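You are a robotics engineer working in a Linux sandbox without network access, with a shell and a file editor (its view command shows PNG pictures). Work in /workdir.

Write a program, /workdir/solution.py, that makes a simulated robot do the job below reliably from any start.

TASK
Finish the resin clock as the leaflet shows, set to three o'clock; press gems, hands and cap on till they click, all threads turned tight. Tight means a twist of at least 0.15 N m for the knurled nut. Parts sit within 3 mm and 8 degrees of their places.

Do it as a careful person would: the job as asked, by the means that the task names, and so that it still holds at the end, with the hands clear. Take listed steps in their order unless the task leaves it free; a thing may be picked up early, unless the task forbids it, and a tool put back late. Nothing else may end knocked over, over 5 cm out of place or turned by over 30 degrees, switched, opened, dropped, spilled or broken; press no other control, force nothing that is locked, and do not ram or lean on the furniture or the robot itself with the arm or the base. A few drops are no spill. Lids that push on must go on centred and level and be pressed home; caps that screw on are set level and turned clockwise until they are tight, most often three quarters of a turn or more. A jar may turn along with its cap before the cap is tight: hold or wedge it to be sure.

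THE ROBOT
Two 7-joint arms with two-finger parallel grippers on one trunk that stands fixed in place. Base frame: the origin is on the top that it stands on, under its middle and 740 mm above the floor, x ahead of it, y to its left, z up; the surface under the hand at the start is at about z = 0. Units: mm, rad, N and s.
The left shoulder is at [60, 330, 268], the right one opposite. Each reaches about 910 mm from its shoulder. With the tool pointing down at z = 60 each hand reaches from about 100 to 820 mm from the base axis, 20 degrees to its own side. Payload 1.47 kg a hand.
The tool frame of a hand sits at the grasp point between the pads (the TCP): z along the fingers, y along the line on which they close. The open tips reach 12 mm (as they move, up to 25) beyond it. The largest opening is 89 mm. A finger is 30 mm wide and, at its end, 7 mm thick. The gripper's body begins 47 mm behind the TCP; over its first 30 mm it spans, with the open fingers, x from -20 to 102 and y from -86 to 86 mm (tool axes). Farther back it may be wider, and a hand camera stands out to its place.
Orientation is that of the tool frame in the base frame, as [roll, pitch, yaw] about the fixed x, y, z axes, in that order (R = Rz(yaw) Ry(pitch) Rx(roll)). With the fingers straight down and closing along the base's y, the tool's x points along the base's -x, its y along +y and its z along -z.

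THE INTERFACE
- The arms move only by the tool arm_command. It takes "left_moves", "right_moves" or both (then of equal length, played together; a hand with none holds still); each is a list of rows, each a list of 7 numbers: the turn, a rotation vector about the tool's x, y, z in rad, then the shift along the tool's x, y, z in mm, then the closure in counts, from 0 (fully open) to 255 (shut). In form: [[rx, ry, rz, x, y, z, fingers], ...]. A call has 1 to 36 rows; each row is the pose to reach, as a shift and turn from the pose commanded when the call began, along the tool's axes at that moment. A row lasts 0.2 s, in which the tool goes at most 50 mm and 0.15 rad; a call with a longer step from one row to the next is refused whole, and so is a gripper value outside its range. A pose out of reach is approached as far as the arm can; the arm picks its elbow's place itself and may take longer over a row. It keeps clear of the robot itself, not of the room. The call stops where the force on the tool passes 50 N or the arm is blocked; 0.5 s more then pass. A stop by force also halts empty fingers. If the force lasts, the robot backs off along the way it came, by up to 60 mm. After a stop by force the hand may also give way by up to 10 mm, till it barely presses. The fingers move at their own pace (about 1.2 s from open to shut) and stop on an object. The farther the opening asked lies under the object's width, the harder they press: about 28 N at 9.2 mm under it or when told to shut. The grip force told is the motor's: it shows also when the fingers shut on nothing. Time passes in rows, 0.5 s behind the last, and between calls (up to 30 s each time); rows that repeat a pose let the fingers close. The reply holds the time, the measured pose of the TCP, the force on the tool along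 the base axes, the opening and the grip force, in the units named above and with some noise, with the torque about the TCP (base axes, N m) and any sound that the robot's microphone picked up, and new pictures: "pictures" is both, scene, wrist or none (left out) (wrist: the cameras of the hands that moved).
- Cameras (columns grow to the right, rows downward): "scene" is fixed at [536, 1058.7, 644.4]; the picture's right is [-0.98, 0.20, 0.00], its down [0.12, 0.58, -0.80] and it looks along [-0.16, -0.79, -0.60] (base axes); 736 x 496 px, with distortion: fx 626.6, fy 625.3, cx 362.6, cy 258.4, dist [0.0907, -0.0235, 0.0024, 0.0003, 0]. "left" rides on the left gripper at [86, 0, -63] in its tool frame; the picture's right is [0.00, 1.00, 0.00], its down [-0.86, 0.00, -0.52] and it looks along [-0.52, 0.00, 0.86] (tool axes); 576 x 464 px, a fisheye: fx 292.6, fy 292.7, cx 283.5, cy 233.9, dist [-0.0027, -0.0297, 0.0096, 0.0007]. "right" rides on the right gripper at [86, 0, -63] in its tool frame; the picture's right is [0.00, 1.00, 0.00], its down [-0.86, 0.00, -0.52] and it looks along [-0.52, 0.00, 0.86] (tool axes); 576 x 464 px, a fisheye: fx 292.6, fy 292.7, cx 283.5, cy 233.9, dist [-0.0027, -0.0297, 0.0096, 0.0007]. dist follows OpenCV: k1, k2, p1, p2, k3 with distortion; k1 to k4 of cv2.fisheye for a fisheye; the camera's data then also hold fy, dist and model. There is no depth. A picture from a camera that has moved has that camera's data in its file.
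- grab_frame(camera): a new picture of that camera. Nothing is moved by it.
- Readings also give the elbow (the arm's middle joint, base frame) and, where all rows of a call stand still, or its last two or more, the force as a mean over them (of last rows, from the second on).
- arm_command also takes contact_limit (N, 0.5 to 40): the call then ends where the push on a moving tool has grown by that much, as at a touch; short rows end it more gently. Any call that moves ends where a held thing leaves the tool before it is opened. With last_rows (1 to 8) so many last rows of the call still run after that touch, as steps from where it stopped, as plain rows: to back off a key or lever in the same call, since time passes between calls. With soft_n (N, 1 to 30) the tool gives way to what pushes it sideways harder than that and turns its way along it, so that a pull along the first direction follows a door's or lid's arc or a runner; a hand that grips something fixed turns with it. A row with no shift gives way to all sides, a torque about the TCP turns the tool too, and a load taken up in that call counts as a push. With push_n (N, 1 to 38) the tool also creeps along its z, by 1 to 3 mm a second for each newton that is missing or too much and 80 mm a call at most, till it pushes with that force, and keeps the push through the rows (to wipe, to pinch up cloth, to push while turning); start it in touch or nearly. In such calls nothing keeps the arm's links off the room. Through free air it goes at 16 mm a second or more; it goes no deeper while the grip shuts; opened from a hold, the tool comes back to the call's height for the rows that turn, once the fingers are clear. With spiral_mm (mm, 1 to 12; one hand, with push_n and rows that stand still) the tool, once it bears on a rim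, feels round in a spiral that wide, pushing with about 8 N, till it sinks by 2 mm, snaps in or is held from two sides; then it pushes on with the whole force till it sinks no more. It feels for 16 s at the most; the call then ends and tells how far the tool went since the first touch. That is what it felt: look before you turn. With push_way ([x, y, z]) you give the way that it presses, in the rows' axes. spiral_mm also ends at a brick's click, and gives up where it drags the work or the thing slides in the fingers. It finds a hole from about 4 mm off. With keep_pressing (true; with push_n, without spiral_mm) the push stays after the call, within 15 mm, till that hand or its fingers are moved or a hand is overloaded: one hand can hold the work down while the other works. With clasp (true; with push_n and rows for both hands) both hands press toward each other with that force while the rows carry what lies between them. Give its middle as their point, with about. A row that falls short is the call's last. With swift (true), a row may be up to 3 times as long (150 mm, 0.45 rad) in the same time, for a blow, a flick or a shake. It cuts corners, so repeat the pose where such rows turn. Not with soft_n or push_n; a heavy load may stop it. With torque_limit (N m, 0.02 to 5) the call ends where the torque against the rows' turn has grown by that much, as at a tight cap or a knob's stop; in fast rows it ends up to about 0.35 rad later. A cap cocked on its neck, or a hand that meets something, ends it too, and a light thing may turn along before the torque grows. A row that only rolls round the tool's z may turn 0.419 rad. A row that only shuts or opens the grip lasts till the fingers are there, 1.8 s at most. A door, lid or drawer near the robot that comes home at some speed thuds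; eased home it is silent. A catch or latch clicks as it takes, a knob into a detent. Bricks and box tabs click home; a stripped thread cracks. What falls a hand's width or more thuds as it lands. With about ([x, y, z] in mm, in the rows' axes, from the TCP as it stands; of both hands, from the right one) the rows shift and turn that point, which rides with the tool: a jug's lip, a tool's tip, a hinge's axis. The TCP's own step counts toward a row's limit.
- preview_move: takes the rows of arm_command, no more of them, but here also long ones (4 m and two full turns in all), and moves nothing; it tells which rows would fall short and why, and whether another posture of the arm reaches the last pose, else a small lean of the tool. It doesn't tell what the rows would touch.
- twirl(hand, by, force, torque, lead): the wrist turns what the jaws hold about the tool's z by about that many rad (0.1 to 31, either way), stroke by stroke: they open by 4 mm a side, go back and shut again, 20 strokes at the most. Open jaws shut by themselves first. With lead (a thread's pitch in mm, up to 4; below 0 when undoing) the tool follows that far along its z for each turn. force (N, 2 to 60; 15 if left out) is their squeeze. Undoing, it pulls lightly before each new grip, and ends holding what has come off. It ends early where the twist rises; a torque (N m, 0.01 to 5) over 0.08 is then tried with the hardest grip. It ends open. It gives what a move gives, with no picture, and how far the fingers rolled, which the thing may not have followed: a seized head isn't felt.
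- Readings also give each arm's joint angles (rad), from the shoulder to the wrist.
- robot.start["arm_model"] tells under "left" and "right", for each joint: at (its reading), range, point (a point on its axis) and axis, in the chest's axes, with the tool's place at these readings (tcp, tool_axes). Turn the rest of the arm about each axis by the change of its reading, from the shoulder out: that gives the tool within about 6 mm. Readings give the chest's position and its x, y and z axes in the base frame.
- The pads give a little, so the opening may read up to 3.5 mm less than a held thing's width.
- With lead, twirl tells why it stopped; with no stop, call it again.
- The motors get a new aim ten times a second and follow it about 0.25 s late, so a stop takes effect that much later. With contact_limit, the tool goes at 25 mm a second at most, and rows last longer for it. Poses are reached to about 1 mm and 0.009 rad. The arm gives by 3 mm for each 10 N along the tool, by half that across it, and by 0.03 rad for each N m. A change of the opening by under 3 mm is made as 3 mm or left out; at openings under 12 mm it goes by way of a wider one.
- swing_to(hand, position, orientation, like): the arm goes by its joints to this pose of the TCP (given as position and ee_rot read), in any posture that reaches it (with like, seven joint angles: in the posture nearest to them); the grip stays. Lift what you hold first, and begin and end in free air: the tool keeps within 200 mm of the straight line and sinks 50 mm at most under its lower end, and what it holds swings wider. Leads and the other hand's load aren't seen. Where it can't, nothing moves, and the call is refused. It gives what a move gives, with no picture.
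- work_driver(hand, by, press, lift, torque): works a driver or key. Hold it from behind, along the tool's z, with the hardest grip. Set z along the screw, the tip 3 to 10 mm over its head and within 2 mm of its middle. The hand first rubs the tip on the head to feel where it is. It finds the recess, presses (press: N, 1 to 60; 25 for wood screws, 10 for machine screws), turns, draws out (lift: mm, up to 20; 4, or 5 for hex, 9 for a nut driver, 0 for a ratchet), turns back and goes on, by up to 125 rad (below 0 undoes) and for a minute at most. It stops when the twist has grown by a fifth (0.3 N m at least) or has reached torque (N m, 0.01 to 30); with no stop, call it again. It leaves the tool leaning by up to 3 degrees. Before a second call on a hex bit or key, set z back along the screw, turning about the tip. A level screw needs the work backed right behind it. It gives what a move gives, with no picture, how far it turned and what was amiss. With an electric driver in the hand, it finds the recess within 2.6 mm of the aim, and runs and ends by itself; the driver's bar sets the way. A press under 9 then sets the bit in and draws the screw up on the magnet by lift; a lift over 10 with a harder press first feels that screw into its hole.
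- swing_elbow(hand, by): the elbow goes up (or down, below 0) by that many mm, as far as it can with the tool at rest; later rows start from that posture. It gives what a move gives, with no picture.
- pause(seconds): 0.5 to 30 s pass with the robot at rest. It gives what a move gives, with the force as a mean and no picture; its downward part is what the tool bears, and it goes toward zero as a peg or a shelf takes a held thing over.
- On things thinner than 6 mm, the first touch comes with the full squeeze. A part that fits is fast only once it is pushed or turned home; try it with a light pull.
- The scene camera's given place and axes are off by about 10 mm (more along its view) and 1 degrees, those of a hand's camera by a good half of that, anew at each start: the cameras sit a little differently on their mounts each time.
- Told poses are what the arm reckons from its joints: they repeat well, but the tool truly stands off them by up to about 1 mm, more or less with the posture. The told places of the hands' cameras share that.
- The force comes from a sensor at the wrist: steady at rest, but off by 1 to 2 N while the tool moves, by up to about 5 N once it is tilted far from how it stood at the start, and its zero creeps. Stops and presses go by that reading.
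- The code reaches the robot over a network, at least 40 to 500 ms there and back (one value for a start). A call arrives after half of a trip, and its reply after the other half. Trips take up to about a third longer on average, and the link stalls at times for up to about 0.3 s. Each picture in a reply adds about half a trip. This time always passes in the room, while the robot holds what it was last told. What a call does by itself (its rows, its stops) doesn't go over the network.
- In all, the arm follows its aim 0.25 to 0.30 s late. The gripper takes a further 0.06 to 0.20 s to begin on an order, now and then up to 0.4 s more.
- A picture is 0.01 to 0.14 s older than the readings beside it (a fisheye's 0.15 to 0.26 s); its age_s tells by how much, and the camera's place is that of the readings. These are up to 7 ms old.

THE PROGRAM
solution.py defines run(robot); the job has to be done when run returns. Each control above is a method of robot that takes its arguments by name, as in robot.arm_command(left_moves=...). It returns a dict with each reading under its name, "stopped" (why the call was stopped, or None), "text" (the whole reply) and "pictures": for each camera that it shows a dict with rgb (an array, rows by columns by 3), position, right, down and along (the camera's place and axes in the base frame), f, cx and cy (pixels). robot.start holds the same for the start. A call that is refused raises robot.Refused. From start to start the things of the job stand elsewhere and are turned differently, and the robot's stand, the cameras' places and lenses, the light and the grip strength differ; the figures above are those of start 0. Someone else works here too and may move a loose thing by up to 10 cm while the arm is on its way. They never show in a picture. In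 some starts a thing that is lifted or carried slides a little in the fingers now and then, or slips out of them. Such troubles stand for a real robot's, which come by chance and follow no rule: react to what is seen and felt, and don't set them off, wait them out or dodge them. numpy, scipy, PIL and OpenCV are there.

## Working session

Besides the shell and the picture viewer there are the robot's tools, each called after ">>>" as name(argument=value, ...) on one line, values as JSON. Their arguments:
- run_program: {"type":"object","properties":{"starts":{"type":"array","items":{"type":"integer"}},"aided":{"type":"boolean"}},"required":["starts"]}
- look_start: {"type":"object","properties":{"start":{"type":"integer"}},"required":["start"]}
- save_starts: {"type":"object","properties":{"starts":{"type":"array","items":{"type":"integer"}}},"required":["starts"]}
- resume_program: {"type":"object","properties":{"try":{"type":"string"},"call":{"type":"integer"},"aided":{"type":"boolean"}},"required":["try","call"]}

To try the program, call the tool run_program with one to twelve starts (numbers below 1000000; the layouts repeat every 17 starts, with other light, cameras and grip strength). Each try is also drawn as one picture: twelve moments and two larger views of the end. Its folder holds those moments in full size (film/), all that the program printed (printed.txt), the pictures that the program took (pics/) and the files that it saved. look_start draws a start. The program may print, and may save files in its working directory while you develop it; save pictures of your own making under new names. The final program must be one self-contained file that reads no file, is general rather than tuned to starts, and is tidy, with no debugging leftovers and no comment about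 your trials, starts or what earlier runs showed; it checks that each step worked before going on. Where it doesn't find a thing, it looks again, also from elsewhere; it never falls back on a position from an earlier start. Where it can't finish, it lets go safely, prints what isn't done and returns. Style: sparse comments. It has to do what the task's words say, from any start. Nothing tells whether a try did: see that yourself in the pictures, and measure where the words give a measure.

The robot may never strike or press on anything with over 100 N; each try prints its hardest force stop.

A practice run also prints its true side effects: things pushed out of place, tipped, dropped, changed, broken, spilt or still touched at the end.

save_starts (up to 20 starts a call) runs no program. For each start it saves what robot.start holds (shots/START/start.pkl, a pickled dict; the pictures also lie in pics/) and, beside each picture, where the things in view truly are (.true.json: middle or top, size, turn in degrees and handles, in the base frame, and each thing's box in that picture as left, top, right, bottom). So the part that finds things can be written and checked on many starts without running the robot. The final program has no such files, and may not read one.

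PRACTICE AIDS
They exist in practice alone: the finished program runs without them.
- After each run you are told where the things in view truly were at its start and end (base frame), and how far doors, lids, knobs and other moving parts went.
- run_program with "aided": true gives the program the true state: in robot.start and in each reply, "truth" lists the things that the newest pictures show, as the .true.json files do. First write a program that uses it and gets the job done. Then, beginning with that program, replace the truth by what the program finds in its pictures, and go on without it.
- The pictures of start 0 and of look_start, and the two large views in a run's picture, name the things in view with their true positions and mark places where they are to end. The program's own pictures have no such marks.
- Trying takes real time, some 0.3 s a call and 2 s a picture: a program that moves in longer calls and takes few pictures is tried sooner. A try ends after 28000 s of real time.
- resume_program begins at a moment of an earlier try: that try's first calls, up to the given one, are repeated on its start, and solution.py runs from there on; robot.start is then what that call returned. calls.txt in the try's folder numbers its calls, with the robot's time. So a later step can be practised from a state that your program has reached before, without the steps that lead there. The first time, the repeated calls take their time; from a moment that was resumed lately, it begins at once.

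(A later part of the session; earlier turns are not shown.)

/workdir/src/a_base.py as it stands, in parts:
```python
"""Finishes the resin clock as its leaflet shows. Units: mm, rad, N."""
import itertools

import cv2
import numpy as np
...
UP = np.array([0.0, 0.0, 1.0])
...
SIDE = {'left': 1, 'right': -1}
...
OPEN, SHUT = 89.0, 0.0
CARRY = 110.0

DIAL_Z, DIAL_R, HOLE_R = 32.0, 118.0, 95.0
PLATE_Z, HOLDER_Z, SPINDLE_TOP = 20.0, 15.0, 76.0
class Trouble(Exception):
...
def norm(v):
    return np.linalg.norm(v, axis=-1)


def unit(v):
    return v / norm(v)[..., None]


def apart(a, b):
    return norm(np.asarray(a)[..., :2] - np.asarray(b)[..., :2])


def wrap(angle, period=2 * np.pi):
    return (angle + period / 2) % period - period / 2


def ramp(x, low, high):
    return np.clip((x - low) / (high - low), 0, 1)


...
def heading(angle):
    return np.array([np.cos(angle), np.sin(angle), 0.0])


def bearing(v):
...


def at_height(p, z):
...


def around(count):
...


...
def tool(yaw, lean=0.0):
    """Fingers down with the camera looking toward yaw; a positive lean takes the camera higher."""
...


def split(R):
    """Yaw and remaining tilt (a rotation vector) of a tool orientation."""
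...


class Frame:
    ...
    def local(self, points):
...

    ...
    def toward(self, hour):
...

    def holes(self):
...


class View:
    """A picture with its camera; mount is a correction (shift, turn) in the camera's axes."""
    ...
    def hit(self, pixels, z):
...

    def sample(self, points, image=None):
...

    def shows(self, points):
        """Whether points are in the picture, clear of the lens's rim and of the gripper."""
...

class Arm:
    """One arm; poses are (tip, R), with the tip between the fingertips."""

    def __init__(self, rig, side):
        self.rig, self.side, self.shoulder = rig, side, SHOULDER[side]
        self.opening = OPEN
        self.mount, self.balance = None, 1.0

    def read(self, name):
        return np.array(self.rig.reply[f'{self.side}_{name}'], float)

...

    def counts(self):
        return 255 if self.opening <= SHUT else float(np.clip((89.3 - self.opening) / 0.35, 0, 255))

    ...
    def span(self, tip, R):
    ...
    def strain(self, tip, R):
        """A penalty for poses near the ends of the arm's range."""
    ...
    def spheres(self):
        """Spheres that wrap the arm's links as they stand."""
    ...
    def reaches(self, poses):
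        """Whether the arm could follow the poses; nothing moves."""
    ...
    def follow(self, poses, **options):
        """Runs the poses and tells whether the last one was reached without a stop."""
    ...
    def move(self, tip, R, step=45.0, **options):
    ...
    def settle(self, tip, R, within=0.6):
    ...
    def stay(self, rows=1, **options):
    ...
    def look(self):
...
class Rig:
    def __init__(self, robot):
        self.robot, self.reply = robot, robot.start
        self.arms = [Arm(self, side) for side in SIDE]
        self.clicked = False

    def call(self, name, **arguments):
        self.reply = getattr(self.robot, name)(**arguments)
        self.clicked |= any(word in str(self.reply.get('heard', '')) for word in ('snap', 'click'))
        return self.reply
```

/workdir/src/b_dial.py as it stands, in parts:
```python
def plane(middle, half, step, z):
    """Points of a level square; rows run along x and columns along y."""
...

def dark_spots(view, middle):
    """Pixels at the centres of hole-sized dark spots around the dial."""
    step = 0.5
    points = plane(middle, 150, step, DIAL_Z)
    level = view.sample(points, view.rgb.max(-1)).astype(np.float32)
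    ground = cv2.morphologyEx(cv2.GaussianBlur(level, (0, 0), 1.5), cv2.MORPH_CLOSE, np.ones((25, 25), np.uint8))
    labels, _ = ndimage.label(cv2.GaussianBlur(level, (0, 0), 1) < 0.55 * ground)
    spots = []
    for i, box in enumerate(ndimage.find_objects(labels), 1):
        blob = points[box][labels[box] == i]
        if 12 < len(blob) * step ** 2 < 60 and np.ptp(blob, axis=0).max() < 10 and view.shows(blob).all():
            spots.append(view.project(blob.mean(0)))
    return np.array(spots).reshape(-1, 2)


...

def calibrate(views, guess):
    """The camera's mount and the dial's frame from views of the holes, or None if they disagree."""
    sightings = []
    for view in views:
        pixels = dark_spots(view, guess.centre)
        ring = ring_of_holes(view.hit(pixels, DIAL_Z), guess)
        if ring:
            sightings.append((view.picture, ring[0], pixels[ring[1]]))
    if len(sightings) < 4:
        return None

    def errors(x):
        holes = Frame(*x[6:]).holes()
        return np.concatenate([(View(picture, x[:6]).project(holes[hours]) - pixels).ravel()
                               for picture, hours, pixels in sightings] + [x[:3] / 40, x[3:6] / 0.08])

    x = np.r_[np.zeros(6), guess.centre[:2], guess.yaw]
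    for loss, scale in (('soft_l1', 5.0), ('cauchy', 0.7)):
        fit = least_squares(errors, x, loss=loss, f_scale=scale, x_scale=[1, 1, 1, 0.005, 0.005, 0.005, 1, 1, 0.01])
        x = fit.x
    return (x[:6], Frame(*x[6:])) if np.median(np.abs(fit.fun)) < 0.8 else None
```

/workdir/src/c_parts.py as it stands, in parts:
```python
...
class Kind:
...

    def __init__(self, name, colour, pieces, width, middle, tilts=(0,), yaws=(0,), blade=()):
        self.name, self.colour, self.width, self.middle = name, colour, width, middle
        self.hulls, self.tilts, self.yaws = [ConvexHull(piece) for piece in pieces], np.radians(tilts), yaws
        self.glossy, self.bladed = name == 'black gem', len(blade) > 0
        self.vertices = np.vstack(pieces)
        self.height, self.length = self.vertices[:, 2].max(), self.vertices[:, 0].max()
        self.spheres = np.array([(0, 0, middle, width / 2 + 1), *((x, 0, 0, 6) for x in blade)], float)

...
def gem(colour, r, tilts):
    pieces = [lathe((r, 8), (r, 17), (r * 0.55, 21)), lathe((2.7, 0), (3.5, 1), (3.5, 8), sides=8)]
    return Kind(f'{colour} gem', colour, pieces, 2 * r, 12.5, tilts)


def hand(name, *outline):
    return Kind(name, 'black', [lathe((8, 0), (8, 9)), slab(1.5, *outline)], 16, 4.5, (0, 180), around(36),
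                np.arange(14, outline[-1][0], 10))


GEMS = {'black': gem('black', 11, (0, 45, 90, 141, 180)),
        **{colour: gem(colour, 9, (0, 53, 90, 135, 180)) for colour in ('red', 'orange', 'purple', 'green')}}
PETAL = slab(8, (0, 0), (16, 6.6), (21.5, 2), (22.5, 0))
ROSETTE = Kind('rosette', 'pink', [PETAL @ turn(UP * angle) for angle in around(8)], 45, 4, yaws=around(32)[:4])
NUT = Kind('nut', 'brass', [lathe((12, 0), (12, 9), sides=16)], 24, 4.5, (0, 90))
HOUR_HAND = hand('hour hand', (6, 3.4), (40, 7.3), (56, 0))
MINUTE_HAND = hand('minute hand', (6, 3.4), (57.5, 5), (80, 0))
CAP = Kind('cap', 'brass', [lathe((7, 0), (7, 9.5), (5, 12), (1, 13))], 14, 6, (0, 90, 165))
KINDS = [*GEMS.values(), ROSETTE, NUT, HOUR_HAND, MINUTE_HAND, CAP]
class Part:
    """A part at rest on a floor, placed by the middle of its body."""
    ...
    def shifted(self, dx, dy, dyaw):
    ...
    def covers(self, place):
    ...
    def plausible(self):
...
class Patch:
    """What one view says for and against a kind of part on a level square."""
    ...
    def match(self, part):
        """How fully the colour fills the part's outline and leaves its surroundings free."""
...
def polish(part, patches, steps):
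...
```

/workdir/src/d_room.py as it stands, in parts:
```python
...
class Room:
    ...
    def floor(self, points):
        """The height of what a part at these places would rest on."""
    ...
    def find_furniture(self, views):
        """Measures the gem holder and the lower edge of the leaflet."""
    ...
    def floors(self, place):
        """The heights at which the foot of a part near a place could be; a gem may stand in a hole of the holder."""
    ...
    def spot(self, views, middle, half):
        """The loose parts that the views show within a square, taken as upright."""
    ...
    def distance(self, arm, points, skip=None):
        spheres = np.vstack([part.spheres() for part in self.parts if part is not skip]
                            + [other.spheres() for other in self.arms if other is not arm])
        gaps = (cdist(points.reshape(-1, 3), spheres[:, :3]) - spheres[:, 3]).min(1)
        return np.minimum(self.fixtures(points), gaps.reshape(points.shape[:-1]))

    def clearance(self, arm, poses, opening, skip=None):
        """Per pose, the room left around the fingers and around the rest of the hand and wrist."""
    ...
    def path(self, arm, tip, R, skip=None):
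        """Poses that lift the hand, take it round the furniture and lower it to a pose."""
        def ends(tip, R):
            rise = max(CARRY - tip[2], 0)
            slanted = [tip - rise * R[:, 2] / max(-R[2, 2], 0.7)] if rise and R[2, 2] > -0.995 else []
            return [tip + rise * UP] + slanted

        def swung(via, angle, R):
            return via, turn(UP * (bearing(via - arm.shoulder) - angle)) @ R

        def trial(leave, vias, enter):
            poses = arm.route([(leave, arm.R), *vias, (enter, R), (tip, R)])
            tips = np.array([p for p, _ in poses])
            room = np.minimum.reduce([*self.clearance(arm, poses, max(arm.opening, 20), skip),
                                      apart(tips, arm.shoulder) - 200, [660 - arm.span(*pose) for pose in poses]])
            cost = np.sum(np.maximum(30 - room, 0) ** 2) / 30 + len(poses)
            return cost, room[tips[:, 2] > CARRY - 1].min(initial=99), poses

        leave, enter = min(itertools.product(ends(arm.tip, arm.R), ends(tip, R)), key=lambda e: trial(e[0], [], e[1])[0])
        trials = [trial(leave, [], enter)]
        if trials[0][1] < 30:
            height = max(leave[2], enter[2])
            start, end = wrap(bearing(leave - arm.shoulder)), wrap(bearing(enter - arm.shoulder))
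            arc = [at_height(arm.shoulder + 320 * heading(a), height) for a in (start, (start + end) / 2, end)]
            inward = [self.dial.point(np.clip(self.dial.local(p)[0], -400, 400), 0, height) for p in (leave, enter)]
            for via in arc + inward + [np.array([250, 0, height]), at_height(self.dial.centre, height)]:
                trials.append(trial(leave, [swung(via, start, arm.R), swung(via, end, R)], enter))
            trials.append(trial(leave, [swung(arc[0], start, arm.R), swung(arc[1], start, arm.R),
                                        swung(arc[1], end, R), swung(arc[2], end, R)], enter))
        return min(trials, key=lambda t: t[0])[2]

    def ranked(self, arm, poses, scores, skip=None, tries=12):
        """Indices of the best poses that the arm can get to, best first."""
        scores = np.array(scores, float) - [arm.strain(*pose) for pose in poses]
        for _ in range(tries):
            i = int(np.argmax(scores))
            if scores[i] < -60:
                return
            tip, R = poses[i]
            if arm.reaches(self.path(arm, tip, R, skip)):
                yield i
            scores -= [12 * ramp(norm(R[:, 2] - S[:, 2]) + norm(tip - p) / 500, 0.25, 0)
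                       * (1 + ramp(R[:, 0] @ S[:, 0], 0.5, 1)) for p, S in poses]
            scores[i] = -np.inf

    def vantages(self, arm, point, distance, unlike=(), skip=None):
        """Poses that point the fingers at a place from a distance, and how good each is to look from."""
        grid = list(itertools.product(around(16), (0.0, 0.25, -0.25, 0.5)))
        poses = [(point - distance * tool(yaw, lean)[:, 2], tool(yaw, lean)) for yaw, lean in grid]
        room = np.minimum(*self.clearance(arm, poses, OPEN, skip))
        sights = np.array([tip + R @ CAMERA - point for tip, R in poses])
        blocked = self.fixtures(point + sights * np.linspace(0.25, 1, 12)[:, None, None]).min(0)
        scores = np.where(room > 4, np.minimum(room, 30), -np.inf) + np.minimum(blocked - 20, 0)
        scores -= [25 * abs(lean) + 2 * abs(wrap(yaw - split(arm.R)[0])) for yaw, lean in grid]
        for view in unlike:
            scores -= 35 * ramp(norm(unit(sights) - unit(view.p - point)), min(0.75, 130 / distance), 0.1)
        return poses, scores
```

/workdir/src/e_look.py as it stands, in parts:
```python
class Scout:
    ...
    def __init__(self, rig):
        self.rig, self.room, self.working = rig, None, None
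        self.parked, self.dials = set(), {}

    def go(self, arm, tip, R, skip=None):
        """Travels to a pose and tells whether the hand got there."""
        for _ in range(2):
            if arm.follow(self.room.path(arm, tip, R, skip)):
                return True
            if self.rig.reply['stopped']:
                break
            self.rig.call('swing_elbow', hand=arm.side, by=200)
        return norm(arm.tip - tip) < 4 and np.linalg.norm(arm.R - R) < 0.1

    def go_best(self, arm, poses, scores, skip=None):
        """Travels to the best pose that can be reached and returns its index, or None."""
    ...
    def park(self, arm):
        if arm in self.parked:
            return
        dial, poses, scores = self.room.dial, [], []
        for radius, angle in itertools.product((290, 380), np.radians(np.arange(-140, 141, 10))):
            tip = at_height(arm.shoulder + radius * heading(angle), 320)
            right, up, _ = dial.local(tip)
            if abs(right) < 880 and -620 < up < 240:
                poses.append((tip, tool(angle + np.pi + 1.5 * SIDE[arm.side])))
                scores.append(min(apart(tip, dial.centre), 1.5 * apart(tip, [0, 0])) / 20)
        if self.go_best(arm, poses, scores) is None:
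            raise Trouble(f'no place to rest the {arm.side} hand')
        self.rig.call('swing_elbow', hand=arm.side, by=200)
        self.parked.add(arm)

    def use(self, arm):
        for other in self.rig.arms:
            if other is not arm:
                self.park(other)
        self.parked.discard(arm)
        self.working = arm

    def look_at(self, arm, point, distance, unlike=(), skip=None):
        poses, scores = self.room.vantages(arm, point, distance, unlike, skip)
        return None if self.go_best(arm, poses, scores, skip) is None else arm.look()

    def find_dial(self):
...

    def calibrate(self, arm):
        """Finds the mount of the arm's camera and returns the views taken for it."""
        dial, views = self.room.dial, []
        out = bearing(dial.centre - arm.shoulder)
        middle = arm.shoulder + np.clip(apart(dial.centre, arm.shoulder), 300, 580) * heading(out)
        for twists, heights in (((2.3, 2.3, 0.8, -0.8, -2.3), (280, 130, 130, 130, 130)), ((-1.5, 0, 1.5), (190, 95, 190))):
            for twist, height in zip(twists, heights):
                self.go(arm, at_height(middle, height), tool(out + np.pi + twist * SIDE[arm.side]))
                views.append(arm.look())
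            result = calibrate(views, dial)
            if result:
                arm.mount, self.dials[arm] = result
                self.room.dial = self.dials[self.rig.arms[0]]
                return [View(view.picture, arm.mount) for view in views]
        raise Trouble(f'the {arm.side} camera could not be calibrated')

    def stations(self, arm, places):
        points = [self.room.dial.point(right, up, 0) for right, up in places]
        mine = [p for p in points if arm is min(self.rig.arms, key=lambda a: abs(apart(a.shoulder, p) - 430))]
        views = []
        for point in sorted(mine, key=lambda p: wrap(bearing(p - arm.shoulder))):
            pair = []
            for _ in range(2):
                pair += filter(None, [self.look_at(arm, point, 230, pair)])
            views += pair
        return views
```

```bash
cd /workdir; python3 - <<'E'
s=open('src/d_room.py').read()
s=s.replace('''        """Poses that lift the hand, take it round the furniture and lower it to a pose."""''','''        """Poses that lift the hand, take it round the furniture and lower it to a pose; None if there's no room."""''')
s=s.replace('''            room = np.minimum.reduce([*self.clearance(arm, poses, max(arm.opening, 20), skip),
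                                      apart(tips, arm.shoulder) - 200, [660 - arm.span(*pose) for pose in poses]])
            cost = np.sum(np.maximum(30 - room, 0) ** 2) / 30 + len(poses)
            return cost, room[tips[:, 2] > CARRY - 1].min(initial=99), poses
''','''            room = np.minimum(*self.clearance(arm, poses, max(arm.opening, 20), skip))
            ease = np.minimum.reduce([room, apart(tips, arm.shoulder) - 200, [660 - arm.span(*pose) for pose in poses]])
            blocked = room.min() < min(3, room[0] - 1, room[-1] - 1)
            cost = np.inf if blocked else np.sum(np.maximum(30 - ease, 0) ** 2) / 30 + len(poses)
            return cost, -1 if blocked else ease[tips[:, 2] > CARRY - 1].min(initial=99), poses
''')
s=s.replace('''            arc = [at_height(arm.shoulder + 320 * heading(a), height) for a in (start, (start + end) / 2, end)]
            inward''','''            arc = [at_height(arm.shoulder + 320 * heading(a), height) for a in (start, (start + end) / 2, end)]
            raised = [at_height(p, max(height, 240)) for p in (leave, enter)]
            trials.append(trial(leave, [(raised[0], arm.R), (raised[1], R)], enter))
            inward''')
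s=s.replace('''        return min(trials, key=lambda t: t[0])[2]
''','''        cost, _, poses = min(trials, key=lambda t: t[0])
        return poses if cost < np.inf else None
''')
s=s.replace('''            if arm.reaches(self.path(arm, tip, R, skip)):
                yield i
''','''            path = self.path(arm, tip, R, skip)
            if path and arm.reaches(path):
                yield i
''')
s=s.replace('''            scores -= [12 * ramp(norm(R[:, 2] - S[:, 2]) + norm(tip - p) / 500, 0.25, 0)
                       * (1 + ramp(R[:, 0] @ S[:, 0], 0.5, 1)) for p, S in poses]
''','''            scores -= (12 * ramp(norm(R[:, 2] - turns[..., 2]) + norm(tip - tips) / 500, 0.25, 0)
                       * (1 + ramp(turns[..., 0] @ R[:, 0], 0.5, 1)))
''')
s=s.replace('''        scores = np.array(scores, float) - [arm.strain(*pose) for pose in poses]
        for _ in range(tries):''','''        scores = np.array([score - arm.strain(*pose) if score > -60 else -np.inf for pose, score in zip(poses, scores)])
        tips, turns = (np.array(column) for column in zip(*poses))
        for _ in range(tries):''')
s=s.replace('''    def vantages(self, arm, point, distance, unlike=(), skip=None):''','''    def vantages(self, arm, point, distance, unlike=(), skip=None, slant=0.0):''')
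s=s.replace("(0.0, 0.25, -0.25, 0.5)))","(0.0, 0.3, -0.3, 0.55)))").replace("25 * abs(lean) + 2","25 * abs(lean - slant) + 2")
s=s.replace("room = np.minimum(*self.clearance(arm, poses, OPEN, skip))\n        sights","room = np.minimum(*self.clearance(arm, poses, arm.opening, skip))\n        sights")
s=s.replace("[part.spheres() for part in self.parts if part is not skip]","[part.spheres() for part in self.parts + self.mounted if part is not skip]")
open('src/d_room.py','w').write(s)

s=open('src/e_look.py').read()
s=s.replace('''            if arm.follow(self.room.path(arm, tip, R, skip)):
                return True
            if self.rig.reply['stopped']:
                break
''','''            path = self.room.path(arm, tip, R, skip)
            if path and arm.follow(path):
                return True
            if not path or self.rig.reply['stopped']:
                break
''')
a=s.index('        dial, poses, scores = self.room.dial, [], []'); b=s.index("        if self.go_best(arm, poses, scores) is None")
s=s[:a]+'''        poses, scores = [], []
        for angle, twist in itertools.product(np.radians(np.arange(-130, 131, 10)), (-1.5, 0, 1.5)):
            tip = at_height(arm.shoulder + 270 * heading(angle), 500)
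            poses.append((tip, tool(angle + np.pi + twist)))
            scores.append(min(apart(tip, self.room.dial.centre), 1.5 * apart(tip, [0, 0])) / 20 - 2 * abs(angle))
        scores = np.where(np.minimum(*self.room.clearance(arm, poses, OPEN)) > 50, scores, -np.inf)
'''+s[b:]
s=s.replace('''    def use(self, arm):
        for other in self.rig.arms:
            if other is not arm:
                self.park(other)
        self.parked.discard(arm)
        self.working = arm

    def look_at(self, arm, point, distance, unlike=(), skip=None):
        poses, scores = self.room.vantages(arm, point, distance, unlike, skip)
''','''    def use(self, arm):
        """Clears the way for an arm and returns the views taken if its camera had to be calibrated first."""
        for other in self.rig.arms:
            if other is not arm:
                self.park(other)
        self.parked.discard(arm)
        return self.calibrate(arm) if arm.mount is None else []

    def look_at(self, arm, point, distance, unlike=(), skip=None, slant=0.0):
        poses, scores = self.room.vantages(arm, point, distance, unlike, skip, slant)
''').replace("self.rig, self.room, self.working = rig, None, None","self.rig, self.room = rig, None")
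a=s.index('    def calibrate(')
s=s[:a]+'''    def calibrate(self, arm):
        """Finds the mount and the colour cast of the arm's camera and returns the views taken for it."""
        dial, views = self.room.dial, []
        out = bearing(dial.centre - arm.shoulder)
        middle = arm.shoulder + np.clip(apart(dial.centre, arm.shoulder), 300, 560) * heading(out)
        for stops in (((2.3, 0, 280), (2.3, 70, 140), (0.8, -70, 140), (-0.8, 70, 140), (-2.3, -70, 140)),
                      ((-1.5, 50, 190), (0, 0, 110), (1.5, -50, 190))):
            for twist, aside, height in stops:
                self.go(arm, at_height(middle + aside * dial.axes[0], height), tool(out + np.pi + twist * SIDE[arm.side]))
                views.append(arm.look())
            result = calibrate(views, dial)
            if result:
                arm.mount, dial = result
                self.dials[arm] = dial
                self.room.dial = self.dials[self.rig.arms[0]]
                views = [View(view.picture, arm.mount) for view in views]
                sky = plane(dial.point(-35, 60, 0), 15, 3.0, DIAL_Z)
                arm.balance = 210 / np.median(np.vstack([view.sample(sky)[view.shows(sky)] for view in views]), 0)
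                return [View(view.picture, arm.mount, arm.balance) for view in views]
        raise Trouble(f'the {arm.side} camera could not be calibrated')

    def survey(self, thorough=False):
        """Looks over the whole table and lists the loose parts anew."""
        places = [(-340, -140), (-320, 130), (0, -200), (330, -140), (330, 120)]
        places += [(-540, 0), (540, 0), (-200, -330), (200, -330), (0, 0), (0, 150)] * thorough
        points, views = [self.room.dial.point(right, up, 0) for right, up in places], []
        for arm in self.rig.arms[::-1] if thorough else self.rig.arms[:1]:
            mine = [p for p in points if not thorough or arm is min(self.rig.arms, key=lambda a: abs(apart(a.shoulder, p) - 480))]
            views += self.use(arm) if mine else []
            for point in sorted(mine, key=lambda p: wrap(bearing(p - arm.shoulder))):
                point = arm.shoulder + np.clip(apart(point, arm.shoulder), 200, 660) * unit(point - arm.shoulder)
                views += self.views_of(arm, point, 230)
        self.room.find_furniture(views)
        self.room.parts = self.room.spot(views, self.room.dial.point(0, -60, 0), 660 if thorough else 560)

    def views_of(self, arm, point, distance):
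        views = []
        for _ in range(2):
            views += filter(None, [self.look_at(arm, point, distance, views)])
        return views

    def note(self, views, place, half):
        """Adds what the views show around a place to the list of parts and returns it."""
        seen = self.room.spot(views, place, half) if views else []
        seen = [part for part in seen if apart(part.middle, place) < half]
        self.room.parts = [old for old in self.room.parts if not any(
            new.kind.colour == old.kind.colour and new.covers(old.middle) for new in seen)] + seen
        return seen

    def search(self, arm, place):
        """Looks from higher up for what has strayed from a place."""
        self.note(self.views_of(arm, at_height(place, 0), 210), place, 220)

    def examine(self, arm, part):
        """Looks closely till it is clear how a part lies; None if it isn't there."""
        views, colour, place, found = [], part.kind.colour, part.middle, None
        self.room.parts.remove(part)
        while len(views) < 5 and not (found and found.margin > 40):
            view = self.look_at(arm, place, 55, views, slant=-0.2)
            if view is None:
                break
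            views.append(view)
            if len(views) == 2:
                near = [other for other in self.note(views, place, 60) if other.kind.colour == colour]
                if not near:
                    return None
                part = min(near, key=lambda other: apart(other.middle, place))
                self.room.parts.remove(part)
                place = part.middle
            if len(views) >= 2:
                found = identify(views, place, [part.kind], self.room.floors(place))
        if len(views) == 1:
            found = identify(views, place, [part.kind], self.room.floors(place))
        if found and found.plausible():
            self.room.parts.append(found)
            return found
        return None
'''
open('src/e_look.py','w').write(s)
E
cat > src/f_hand.py <<'E'


class Grip:
    """A way to take a part and the change of lean that sets it down as wanted."""

    def __init__(self, part, yaw, lean, across, swing=0.0, square=True):
        self.part, self.lean, self.swing, self.square = part, lean, swing, square
        self.R = tool(yaw, lean)
        rested = Part(part.kind, 0, 0, 0, part.tilt - abs(swing), 0)
        limits = [(height - across * np.sin(a) - 15 * abs(np.sin(a)) - 1.2) / np.cos(a)
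                  for height, a in ((part.middle[2] - part.floor, lean), (rested.middle[2], lean + swing))]
        self.depth = min(part.kind.depth, *limits)
        self.tip = part.middle + self.R @ [-across, 0, self.depth]
        self.score = 5 * (self.depth - part.kind.depth) - 0.8 * abs(across)
        self.opening = part.kind.width + 10


def plain_grips(part):
    """Grips that keep a part as it lies."""
    for angle, lean, across in itertools.product(around(24), (0, 0.2, -0.2, 0.4, -0.4), (0, 4, -4, 8, -8)):
        if part.kind is ROSETTE:
            if across or abs(wrap(angle, np.pi / 4)) > 0.01:
                continue
            angle += np.pi / 8
        skew = abs(np.sin(angle)) * (part.kind.bladed or np.sin(part.tilt) > 0.01)
        grip = Grip(part, part.yaw + angle, lean, across, square=skew < 0.3 or part.kind.bladed)
        grip.score -= 40 * abs(lean) + 12 * (lean != 0) + 30 * skew + 12 * (part.kind.bladed and np.cos(angle) > 0)
        if not (part.kind.bladed and skew > 0.75):
            yield grip


def turning_grips(part):
    """Leaning grips with which a part can be set down upright, or at least on its side."""
    change = part.tilt if part.tilt < 1.65 else part.tilt - np.pi / 2
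    for yaw, way, across in itertools.product(part.yaw + around(16 if np.sin(part.tilt) < 0.01 else 1), (1, -1), range(-10, 11)):
        for steep in np.arange(0.3, 1.06, 0.125):
            lean = steep if way > 0 else steep - change
            if -0.7 < steep - change <= 0.2:
                grip = Grip(part, yaw + (way < 0) * np.pi, lean, across, -way * change)
                grip.score += 0.7 * abs(across)
                yield grip


class Handler(Scout):
    """Takes parts and sets them down."""

    def choose(self, arm, grips):
        """The best of the grips that leaves room for the fingers and can be reached, or None."""
        grips = [grip for grip in grips if grip.depth > -1.5]
        if not grips:
            return None
        part, poses = grips[0].part, [(grip.tip, grip.R) for grip in grips]
        shut, rest = self.room.clearance(arm, poses, part.kind.width, part)
        wide, narrow = (np.minimum(shut, self.room.clearance(arm, poses, part.kind.width + play, part)[0]) for play in (12, 6))
        hover = [(tip - HOVER * R[:, 2], R) for tip, R in poses]
        rest = np.minimum.reduce([rest, *self.room.clearance(arm, hover, part.kind.width + 12, part)])
        fingers = np.maximum(wide, narrow - 1.5)
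        scores = np.minimum(fingers, 4) * 5 + np.minimum(rest, 20) + [grip.score for grip in grips]
        scores = np.where((fingers > -3) & (rest > 3), scores, -np.inf)
        for i in self.room.ranked(arm, poses, scores, part):
            grips[i].opening = part.kind.width + (12 if wide[i] > min(2, narrow[i] - 1.5) else 6)
            return grips[i]
        return None

    def touch(self, arm, tip, R, force=4.0):
        """Creeps toward a pose till something is felt; returns the way left."""
        arm.move(tip, R, step=1.5, contact_limit=force)
        return float(norm(arm.tip - tip))

    def take(self, arm, grip):
        """Grips a part and lifts it; tells whether the hand holds it."""
        part, R = grip.part, grip.R
        arm.opening = grip.opening
        if not self.go(arm, grip.tip - HOVER * R[:, 2], R, part):
            return False
        patch = Patch(arm.look(), part.middle, part.kind)
        seen = polish(part.shifted(0, 0, 0), [patch], (1.5, 0.7, 0.3))
        if patch.match(seen) < 0.2 or apart(seen.middle, part.middle) > 4:
            return False
        shift = (seen.middle - part.middle) * 0.6
        tip = grip.tip + shift
        if arm.move(tip - 16 * R[:, 2], R, step=10, contact_limit=8):
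            arm.settle(tip - 16 * R[:, 2], R)
            if self.touch(arm, tip, R, 5) < 3:
                arm.settle(tip, R)
                arm.grip(SHUT)
                middle = arm.R.T @ (part.middle + shift - arm.tip) * [1, 0, 1]
                arm.load = Load(part.kind, middle, arm.R.T @ part.R, arm.gap, grip)
                self.room.parts.remove(part)
                if 6 < arm.gap < part.kind.width + (2 if grip.square else 6):
                    arm.move(arm.tip + 25 * UP, R, step=8)
                    return arm.holds()
        self.let_go(arm, grip.opening)
        return False

    def let_go(self, arm, opening):
        arm.grip(opening)
        arm.load = None
        arm.move(arm.tip - 30 * arm.R[:, 2], arm.R, step=8)

    def free_places(self, arm, kind):
        """Places on the bare table with room around them, and how handy each is."""
        main = self.rig.arms[0]
        points = plane(self.room.dial.centre, 560, 35.0, 10).reshape(-1, 3)
        right, up, _ = self.room.dial.local(points).T
        room = self.room.distance(arm, points) - kind.length
        merit = np.minimum(room, 70) / 4 - sum(np.abs(apart(points, a.shoulder) - 430) for a in {arm, main}) / 12
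        merit = np.where((room > 25) & (np.abs(right) < 560) & (up > -330) & (self.room.floor(points) == 0), merit, -np.inf)
        best = np.argsort(-merit)[:25]
        return points[best], merit[best]

    def set_down(self, arm):
        """Sets the load down in the open, placed well for the next grip."""
        load, main = arm.load, self.rig.arms[0]
        grip, kind = load.grip, load.kind
        parts, poses, scores = [], [], []
        for (place, merit), yaw in itertools.product(zip(*self.free_places(arm, kind)), around(12)):
            R = tool(yaw, grip.lean + grip.swing)
            axes = R @ load.turn
            tilt = grip.part.tilt - abs(grip.swing)
            parts.append(Part(kind, *place[:2], bearing(axes[:, 2] if np.sin(tilt) > 0.01 else axes[:, 0] * np.cos(tilt)), tilt, 0))
            poses.append((parts[-1].middle - R @ load.middle, R))
            scores.append(merit - self.rig.chance.random())
        nexts = [(part.middle, tool(part.yaw, 1.0) if np.sin(part.tilt) > 0.01 else tool(part.yaw + np.pi)) for part in parts]
        room = np.minimum(*self.room.clearance(arm, poses, kind.width + 14))
        if np.sin(tilt) > 0.01 or kind.bladed:
            room = np.minimum(room, self.room.clearance(main, nexts, kind.width + 12)[1] + 12)
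            scores = np.array(scores) - [main.strain(*pose) + 4 * abs(main.twist(pose[0], split(pose[1])[0])) for pose in nexts]
        for i in self.room.ranked(arm, poses, np.where(room > 0, scores + np.minimum(room, 20), -np.inf)):
            tip, R = poses[i]
            if self.go(arm, tip + 20 * UP, R) and arm.holds():
                arm.settle(tip + 6 * UP, R)
                arm.move(tip - 4 * UP, R, step=0.7, contact_limit=2.5)
                self.let_go(arm, kind.width + 14)
                self.room.parts.append(parts[i])
                return
            if not arm.holds():
                return self.recover(arm)
        raise Trouble(f'no place to set the {kind.name} down')

    def recover(self, arm):
        """Looks for a part that has left the fingers."""
        arm.load, arm.opening = None, OPEN
        self.search(arm, arm.tip)
E
cat > src/g_job.py <<'E'


class Step:
    """A part's place on the clock: the height of its foot when seated and when it first meets its seat."""

    def __init__(self, kind, seat, entry, hour=None, straddle=None):
        self.kind, self.seat, self.entry, self.hour, self.straddle = kind, seat, entry, hour, straddle
        self.is_gem = kind in GEMS.values()
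        self.name = f'{kind.name} at {hour}' if hour else kind.name

    def part(self, dial):
        place = dial.holes()[self.hour % 12] if self.is_gem else dial.centre
        return Part(self.kind, *place[:2], dial.toward(self.hour or 12), 0.0, self.seat)


HOURS = {'black': (12, 3, 6, 9), 'red': (1, 2), 'orange': (4, 5), 'purple': (10, 11), 'green': (7, 8)}
STEPS = [Step(GEMS[colour], DIAL_Z - 8, DIAL_Z, hour, SHUT) for colour, hours in HOURS.items() for hour in hours] + [
    Step(ROSETTE, DIAL_Z, SPINDLE_TOP), Step(NUT, 44.5, SPINDLE_TOP), Step(HOUR_HAND, 51, SPINDLE_TOP, 3, 10),
    Step(MINUTE_HAND, 61, SPINDLE_TOP, 12, 9), Step(CAP, 70, SPINDLE_TOP, None, SHUT)]


class Job(Handler):
    def seatings(self, arm, step, middle, turned, lean):
        """Poses that hold a load in its place on the clock, and how good each is."""
        goal = step.part(self.dials[arm])
        held = bearing((tool(0, lean) @ turned)[:, 0])
        yaws = goal.yaw - held + around(1 if step.kind.bladed else 8 if step.kind is ROSETTE else 24)
        poses = [(goal.middle - tool(yaw, lean) @ middle, tool(yaw, lean)) for yaw in yaws]
        room = self.room.clearance(arm, poses, step.kind.width + 12)[1]
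        scores = np.minimum(room, 30) - [5 * abs(arm.twist(tip, yaw)) for (tip, _), yaw in zip(poses, yaws)]
        return poses, np.where(room > 3, scores, -np.inf)

    def fetch(self, step):
        """One move toward holding an upright part for a step; returns the arm once it does."""
        main = self.rig.arms[0]
        for thorough in (False, True):
            if not any(part.kind is step.kind for part in self.room.parts):
                self.survey(thorough)
        parts = [part for part in self.room.parts if part.kind is step.kind]
        if not parts:
            raise Trouble(f'the {step.kind.name} was not found')
        part = max(parts, key=lambda part: part.match + 0.2 * self.rig.chance.random())
        for arm in self.rig.arms:
            if arm is not main and apart(arm.shoulder, part.middle) > 760:
                continue
            self.use(arm)
            arm.opening = OPEN
            place, part = part.middle, self.examine(arm, part)
            if part is None:
                return self.search(arm, place)
            if part.kind is not step.kind:
                return None
            grip = (part.tilt and self.choose(arm, turning_grips(part))) or self.choose(arm, plain_grips(part))
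            if grip:
                break
        else:
            part.match -= 0.3
            return None
        if not self.take(arm, grip):
            return self.recover(arm) if arm.load else None
        if part.tilt == 0 and (step.is_gem or grip.lean == 0):
            return arm
        return self.set_down(arm)

    def find_hole(self, arm, hour, R):
        """Where a hole is now, since the dial has play on its stand."""
        expected = self.dials[arm].holes()[hour % 12]
        if self.go(arm, at_height(expected + 30 * heading(split(R)[0]), 75), R):
            view = arm.look()
            spots = view.hit(dark_spots(view, expected, 20), DIAL_Z)
            if len(spots) and apart(spots, expected).min() < 8:
                return spots[apart(spots, expected).argmin()]
        return expected

    def insert(self, arm, step, tip, R):
        """Lowers the load into its seat and tells whether it went in."""
        above = tip + (step.entry - step.seat + 4) * UP
        if not (self.go(arm, above + 8 * UP, R) and arm.holds()):
            return False
        arm.settle(above, R, 0.4)
        for _ in range(3):
            self.touch(arm, at_height(arm.tip, tip[2] - 3), R)
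            if self.rig.clicked or arm.tip[2] - tip[2] < (0 if step.straddle is not None else 2):
                break
            start = arm.tip[2]
            arm.stay(2, push_n=14 if step.is_gem else 9, spiral_mm=4, push_way=(arm.R.T @ -UP).tolist())
            if self.rig.clicked or arm.tip[2] - tip[2] < 4 or start - arm.tip[2] < 1.5:
                break
        return self.rig.clicked or arm.tip[2] - tip[2] < min(5, step.entry - step.seat - 2.5)

    def press(self, arm, step, place):
        """Presses a part home with the fingertips and tells whether it clicked."""
        top, yaw = at_height(place, step.seat + step.kind.height), split(arm.R)[0]
        above = at_height(top, max(top[2] + 12, step.entry + 6))
        poses = [(above, tool(yaw + angle)) for angle in around(8)]
        arm.opening = step.straddle
        scores = np.minimum(self.room.clearance(arm, poses, 10)[1], 20) - 5 * np.abs(wrap(around(8)))
        if self.go_best(arm, poses, scores) is None:
            return False
        R = tool(split(arm.R)[0])
        arm.settle(above, R, 0.4)
        self.touch(arm, top - 3 * UP, R)
        for force in (14, 22, 30, 38):
            if not self.rig.clicked:
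                arm.stay(5, push_n=force)
        for _ in range(6):
            if not self.rig.clicked and not self.rig.reply['stopped'] and norm(arm.read('wrist_force')) < 45:
                arm.move(arm.tip - UP, arm.R)
        arm.move(at_height(arm.tip, top[2] + 8), R, step=4)
        self.let_go(arm, 30)
        return self.rig.clicked

    def tighten(self, arm):
        """Turns the nut down till it is tight, with the fingertips clear of the rosette."""
        place, rolled = arm.tip, 0.0
        for _ in range(8):
            reply = self.rig.call('twirl', hand=arm.side, by=4 * np.pi, torque=0.25, lead=0.75)
            arm.opening = arm.gap
            rolled += reply['fingers rolled']
            if 'rose to the torque' in reply['text']:
                return rolled > 6 * np.pi
            arm.settle(at_height(place, max(arm.tip[2], 45.3)), tool(split(arm.R)[0]))
        return False

    def mount(self, arm, step):
        """Puts the load in its place and makes it fast; tells whether that worked."""
        load, goal = arm.load, step.part(self.dials[arm])
        poses, scores = self.seatings(arm, step, load.middle, load.turn, load.grip.lean)
        index = next(self.room.ranked(arm, poses, scores), None)
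        self.rig.clicked = False
        for attempt in range(0 if index is None else 2):
            tip, R = poses[index]
            if step.is_gem:
                tip = tip + (self.find_hole(arm, step.hour, R) - goal.middle) * [1, 1, 0]
            if arm.holds() and self.insert(arm, step, tip, R):
                break
            if not arm.holds():
                return self.recover(arm)
            arm.move(at_height(arm.tip, tip[2] + step.entry - step.seat + 12), R, step=5)
        else:
            return self.set_down(arm)
        place = arm.tip + arm.R @ load.middle
        fast = self.tighten(arm) if step.kind is NUT else step.straddle is None or self.rig.clicked
        self.let_go(arm, max(step.kind.width + 12, arm.gap))
        return fast or (step.straddle is not None and self.press(arm, step, place))

    def work(self, todo):
        self.find_dial()
        self.survey()
        while todo:
            step = todo[0]
            for _ in range(12):
                arm = self.fetch(step)
                if arm and self.mount(arm, step):
                    break
            else:
                raise Trouble(f'the {step.name} would not go on')
            self.room.mounted.append(todo.pop(0).part(self.room.dial))

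    def withdraw(self):
        for arm in self.rig.arms:
            if arm.tip[2] < 200:
                arm.move(at_height(arm.tip, 200), arm.R)


def run(robot):
    job, todo = Job(Rig(robot)), list(STEPS)
    try:
        job.work(todo)
    except (Trouble, robot.Refused) as trouble:
        print(f'Stopped: {trouble}. Not done: {", ".join(step.name for step in todo)}.')
    job.withdraw()
E
python3 - <<'E'
s=open('/workdir/src/a_base.py').read()
s=s.replace("CARRY = 110.0\n","CARRY, HOVER = 110.0, 55.0\n")
s=s.replace("import itertools\n","import itertools\nfrom collections import namedtuple\n")
s=s.replace('''class Arm:
''','''Load = namedtuple('Load', 'kind middle turn gap grip')  # middle and turn are in the tool's axes


class Arm:
''')
s=s.replace("        self.opening = OPEN\n        self.mount","        self.opening, self.load = OPEN, None\n        self.mount")
s=s.replace('''    def counts(self):''','''    def holds(self):
        return self.load is not None and self.gap > 0.6 * self.load.gap

    def counts(self):''')
s=s.replace('''        self.clicked = False

''','''        self.clicked, self.chance = False, np.random.default_rng(0)

''').replace("any(word in str(self.reply.get('heard', '')) for word in ('snap', 'click'))","bool(re.search(r'heard.*(snap|click)', self.reply['text']))").replace("import itertools\n","import itertools\nimport re\n")
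open('/workdir/src/a_base.py','w').write(s)
s=open('/workdir/src/b_dial.py').read()
s=s.replace('''def dark_spots(view, middle):
    """Pixels at the centres of hole-sized dark spots around the dial."""''','''def dark_spots(view, middle, half=150):
    """Pixels at the centres of hole-sized dark spots at the dial's height."""''').replace("plane(middle, 150, step, DIAL_Z)","plane(middle, half, step, DIAL_Z)")
open('/workdir/src/b_dial.py','w').write(s)
s=open('/workdir/src/c_parts.py').read()
s=s.replace("def __init__(self, name, colour, pieces, width, middle, tilts=(0,), yaws=(0,), blade=()):\n        self.name, self.colour, self.width, self.middle = name, colour, width, middle",
"def __init__(self, name, colour, pieces, width, middle, depth, tilts=(0,), yaws=(0,), blade=()):\n        self.name, self.colour, self.width, self.middle, self.depth = name, colour, width, middle, depth")
s=s.replace("2 * r, 12.5, tilts)","2 * r, 12.5, 2.0, tilts)").replace("16, 4.5, (0, 180)","16, 4.5, 2.0, (0, 180)").replace("45, 4, yaws","43, 4, 2.5, yaws").replace("24, 4.5, (0, 90))","24, 4.5, 1.2, (0, 90))").replace("14, 6, (0, 90, 165))","14, 6, 3.5, (0, 90, 165))")
open('/workdir/src/c_parts.py','w').write(s)
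E
cat > devrun.py <<'E'
import sys, time, pickle, functools
sys.path.insert(0, '/workdir')
import build
def load(g, parts=None):
    exec(compile(build.source(parts), 'built', 'exec'), g)
    g['np'].set_printoptions(suppress=True, precision=2, linewidth=200)
E
cat > debug_tail.py <<'E'


# ---- development logging ----
import time as _time, pickle as _pickle, functools as _ft, traceback as _tb
np.set_printoptions(suppress=True, precision=1, linewidth=200)
_log = open('log.txt', 'w', buffering=1); _S = {'n': 0, 'depth': 0, 't0': _time.time(), 'cases': [], 'truth': []}
def _say(*a): print('  ' * _S['depth'] + ' '.join(str(x) for x in a), file=_log)
def _d(x):
    if isinstance(x, Part): return f'<{x.kind.name} {x.middle} yaw {np.degrees(x.yaw) % 360:.0f} tilt {np.degrees(x.tilt):.0f} fl {x.floor:.0f} m {x.match:.2f} s {x.score:.0f} mg {x.margin:.0f}>'
    if isinstance(x, Grip): return f'<grip {x.part.kind.name} yaw {np.degrees(split(x.R)[0]) % 360:.0f} lean {x.lean:.2f} swing {x.swing:.2f} depth {x.depth:.1f} tip {x.tip} open {x.opening}>'
    if isinstance(x, Arm): return x.side[0]
    if isinstance(x, Step): return x.name
    if isinstance(x, np.ndarray): return str(x) if x.ndim == 1 else ''
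    if isinstance(x, (list, tuple)): return ' '.join(_d(y) for y in x)
    return '' if isinstance(x, View) or hasattr(x, '__next__') else str(x)
def _wrap(cls, name):
    f = getattr(cls, name, None)
    if f is None: return
    @_ft.wraps(f)
    def g(self, *a, **k):
        _say(f'> {name} #{_S["n"]}', _d(a)); _S['depth'] += 1
        try: r = f(self, *a, **k)
        finally: _S['depth'] -= 1
        _say(f'< {name}', _d(r), f'[{_time.time() - _S["t0"]:.0f}s]')
        if name == 'survey':
            for p in self.room.parts: _say('   ', _d(p))
        if name in ('examine',) and r is not None:
            t = [t for t in _S['truth'] if apart(t['centre'], r.middle) < (45 if r.kind.bladed else 15)]
            _say('   truth', [(x['name'], x['centre'], x['yaw'], x['tilt']) for x in t])
        if name in ('recover', 'set_down', 'search', 'press', 'inspect') or name in ('take', 'mount', 'insert') and not r or name == 'survey' and _S['n'] > 120:
            _S.setdefault('events', []).append(name + ('' if r is None else '+' if r else '-'))
        return r
    setattr(cls, name, g)
for _n in 'survey calibrate park search examine choose take set_down recover fetch find_hole insert press tighten mount inspect'.split(): _wrap(Job, _n)
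_call = Rig.call
def _logged(self, name, **a):
    r = _call(self, name, **a); _S['n'] += 1
    if r.get('truth'): _S['truth'] = r['truth']
    for arm in self.arms:
        h = arm.side
        if h + '_moves' in a or a.get('hand') == h:
            o = {k: v for k, v in a.items() if k not in ('left_moves', 'right_moves', 'hand', 'push_way') and v != 'none'}
            extra = [l[:150] for l in r['text'].split('\n') if l.startswith(('heard', 'stopped')) or 'reach' in l or 'went since' in l or 'twist' in l or 'rolled' in l]
            extra = [l for l in extra if 'changed by as much' not in l] + ['TOUCH'] * any('changed by as much' in l for l in extra)
            _say(f". #{_S['n']} {r['t']:.0f}", h[0], name if name != 'arm_command' else '', o or '', arm.tip, 'F', arm.read('wrist_force'), 'g', arm.gap, *extra * (name != 'swing_elbow'))
    return r
Rig.call = _logged
_identify = identify
def identify(views, place, kinds, floors, upright=False):
    r = _identify(views, place, kinds, floors, upright)
    if not upright and len(kinds) == 1:
        _S['cases'].append(([(cv2.imencode('.png', v.rgb)[1], {k: x for k, x in v.picture.items() if k != 'rgb'}, v.p, v.R, v.balance, v.gap) for v in views], place, kinds[0].name, floors, _S['truth']))
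    return r
_run = run
def run(robot):
    try: _run(robot)
    except Exception: print(_tb.format_exc()[-900:])
    print('events', ' '.join(_S.get('events', [])), f'calls {_S["n"]} {_time.time() - _S["t0"]:.0f}s')
    if robot.start.get('truth'): _pickle.dump(_S['cases'], open('cases.pkl', 'wb'))
E
cat > build.py <<'E'
import sys, glob
def source(parts=None):
    return ''.join(open(f).read() for f in sorted(glob.glob('/workdir/src/[a-h]_*.py')) if parts is None or f.split('/')[-1][0] in parts)
if __name__ == '__main__':
    text = source() + (open('/workdir/debug_tail.py').read() if 'debug' in sys.argv else '')
    compile(text, 'solution', 'exec')
    open('/workdir/solution.py', 'w').write(text)
E
python3 build.py debug; python3 -m pyflakes solution.py 2>&1 | head; wc -l solution.py
```

```text
python3.13: No module named pyflakes
1283 solution.py
```

>>> run_program(starts=[12,16], aided=true)

```text
start 12: the program ran to its end; ended at 18 s after 24 calls; force stops 0; side effects: none; picture: runs/022_start12/film.png
truly, at the start (base frame, mm): pink rosette middle [477.0, -366.0, 4.0], turned 74.0 degrees; red gem middle [136.0, -163.0, 11.0], turned -23.0 degrees; red gem middle [284.0, 53.0, 11.0], turned -152.0 degrees; black gem middle [234.0, -403.0, 11.0], turned 77.0 degrees; orange gem middle [186.0, 80.0, 11.0], turned -149.0 degrees; black gem middle [268.0, 156.0, 11.0], turned 146.0 degrees; green gem middle [373.0, -458.0, 11.0], turned 15.0 degrees; green gem middle [366.0, 3.0, 11.0], turned 134.0 degrees; black gem middle [177.0, -320.0, 11.0], turned 7.0 degrees; purple gem middle [243.0, 83.0, 11.0], turned 133.0 degrees; purple gem middle [251.0, 15.0, 11.0], turned -2.0 degrees; black gem middle [315.0, -18.0, 11.0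], turned -26.0 degrees; knurled nut middle [530.0, -298.0, 5.0], turned 158.0 degrees; hour hand middle [651.0, -342.0, 5.0], turned -19.0 degrees; minute hand middle [324.0, -553.0, 5.0], turned -121.0 degrees; spindle cap middle [549.0, -410.0, 7.0], turned -123.0 degrees
truly, at the end (base frame, mm): pink rosette middle [477.0, -366.0, 4.0], turned 74.0 degrees; red gem middle [136.0, -163.0, 11.0], turned -23.0 degrees; red gem middle [284.0, 53.0, 11.0], turned -152.0 degrees; black gem middle [234.0, -403.0, 11.0], turned 77.0 degrees; orange gem middle [186.0, 80.0, 11.0], turned -149.0 degrees; black gem middle [268.0, 156.0, 11.0], turned 146.0 degrees; green gem middle [373.0, -458.0, 11.0], turned 15.0 degrees; green gem middle [366.0, 3.0, 11.0], turned 134.0 degrees; black gem middle [177.0, -320.0, 11.0], turned 7.0 degrees; purple gem middle [243.0, 83.0, 11.0], turned 133.0 degrees; purple gem middle [251.0, 15.0, 11.0], turned -2.0 degrees; black gem middle [315.0, -18.0, 11.0], turned -26.0 degrees; knurled nut middle [530.0, -298.0, 5.0], turned 158.0 degrees; hour hand middle [651.0, -342.0, 5.0], turned -19.0 degrees; minute hand middle [324.0, -553.0, 5.0], turned -121.0 degrees; spindle cap middle [549.0, -410.0, 7.0], turned -123.0 degrees
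Stopped: no place to rest the left hand. Not done: black gem at 12, black gem at 3, black gem at 6, black gem at 9, red gem at 1, red gem at 2, orange gem at 4, orange gem at 5, purple gem at 10, purple gem at 11, green gem at 7, green gem at 8, rosette, nut, hour hand at 3, minute hand at 12, cap.
events  calls 13 16s

start 16: the program ran to its end; ended at 858 s after 439 calls; force stops 0; side effects: none; picture: runs/022_start16/film.png
truly, at the start (base frame, mm): pink rosette middle [394.0, -488.0, 4.0], turned -123.0 degrees; red gem middle [256.0, 158.0, 11.0], turned 72.0 degrees; red gem middle [265.0, -115.0, 11.0], turned 176.0 degrees; black gem middle [155.0, -248.0, 11.0], turned -100.0 degrees; orange gem middle [472.0, 67.0, 11.0], turned 110.0 degrees; orange gem middle [509.0, -18.0, 11.0], turned 93.0 degrees; black gem middle [219.0, 54.0, 11.0], turned -111.0 degrees; green gem middle [113.0, -252.0, 11.0], turned -69.0 degrees; green gem middle [447.0, -47.0, 11.0], turned 62.0 degrees; black gem middle [466.0, -92.0, 11.0], turned -47.0 degrees; purple gem middle [173.0, -22.0, 11.0], turned 24.0 degrees; purple gem middle [219.0, -91.0, 11.0], turned 57.0 degrees; black gem middle [131.0, -67.0, 11.0], turned -164.0 degrees; knurled nut middle [328.0, -519.0, 5.0], turned -10.0 degrees; hour hand middle [281.0, -684.0, 5.0], turned -145.0 degrees; minute hand middle [332.0, -586.0, 5.0], turned -93.0 degrees
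truly, at the end (base frame, mm): pink rosette middle [394.0, -488.0, 4.0], turned -123.0 degrees; red gem middle [406.0, -353.0, 35.0], turned -107.0 degrees; red gem middle [441.0, -319.0, 35.0], turned 145.0 degrees; black gem middle [454.0, -272.0, 35.0], turned 91.0 degrees; orange gem middle [311.0, -352.0, 35.0], turned -70.0 degrees; orange gem middle [277.0, -317.0, 35.0], turned -44.0 degrees; black gem middle [361.0, -176.0, 35.0], turned 98.0 degrees; green gem middle [113.0, -252.0, 11.0], turned -69.0 degrees; green gem middle [447.0, -47.0, 11.0], turned 62.0 degrees; black gem middle [265.0, -269.0, 35.0], turned 73.0 degrees; purple gem middle [442.0, -224.0, 35.0], turned 158.0 degrees; purple gem middle [408.0, -189.0, 35.0], turned -93.0 degrees; black gem middle [358.0, -365.0, 35.0], turned 2.0 degrees; knurled nut middle [328.0, -519.0, 5.0], turned -10.0 degrees; hour hand middle [281.0, -684.0, 5.0], turned -145.0 degrees; minute hand middle [332.0, -586.0, 5.0], turned -93.0 degrees
Stopped: the left camera could not be calibrated. Not done: green gem at 7, green gem at 8, rosette, nut, hour hand at 3, minute hand at 12, cap.
events press+ press+ press+ press+ press+ calls 356 823s
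```

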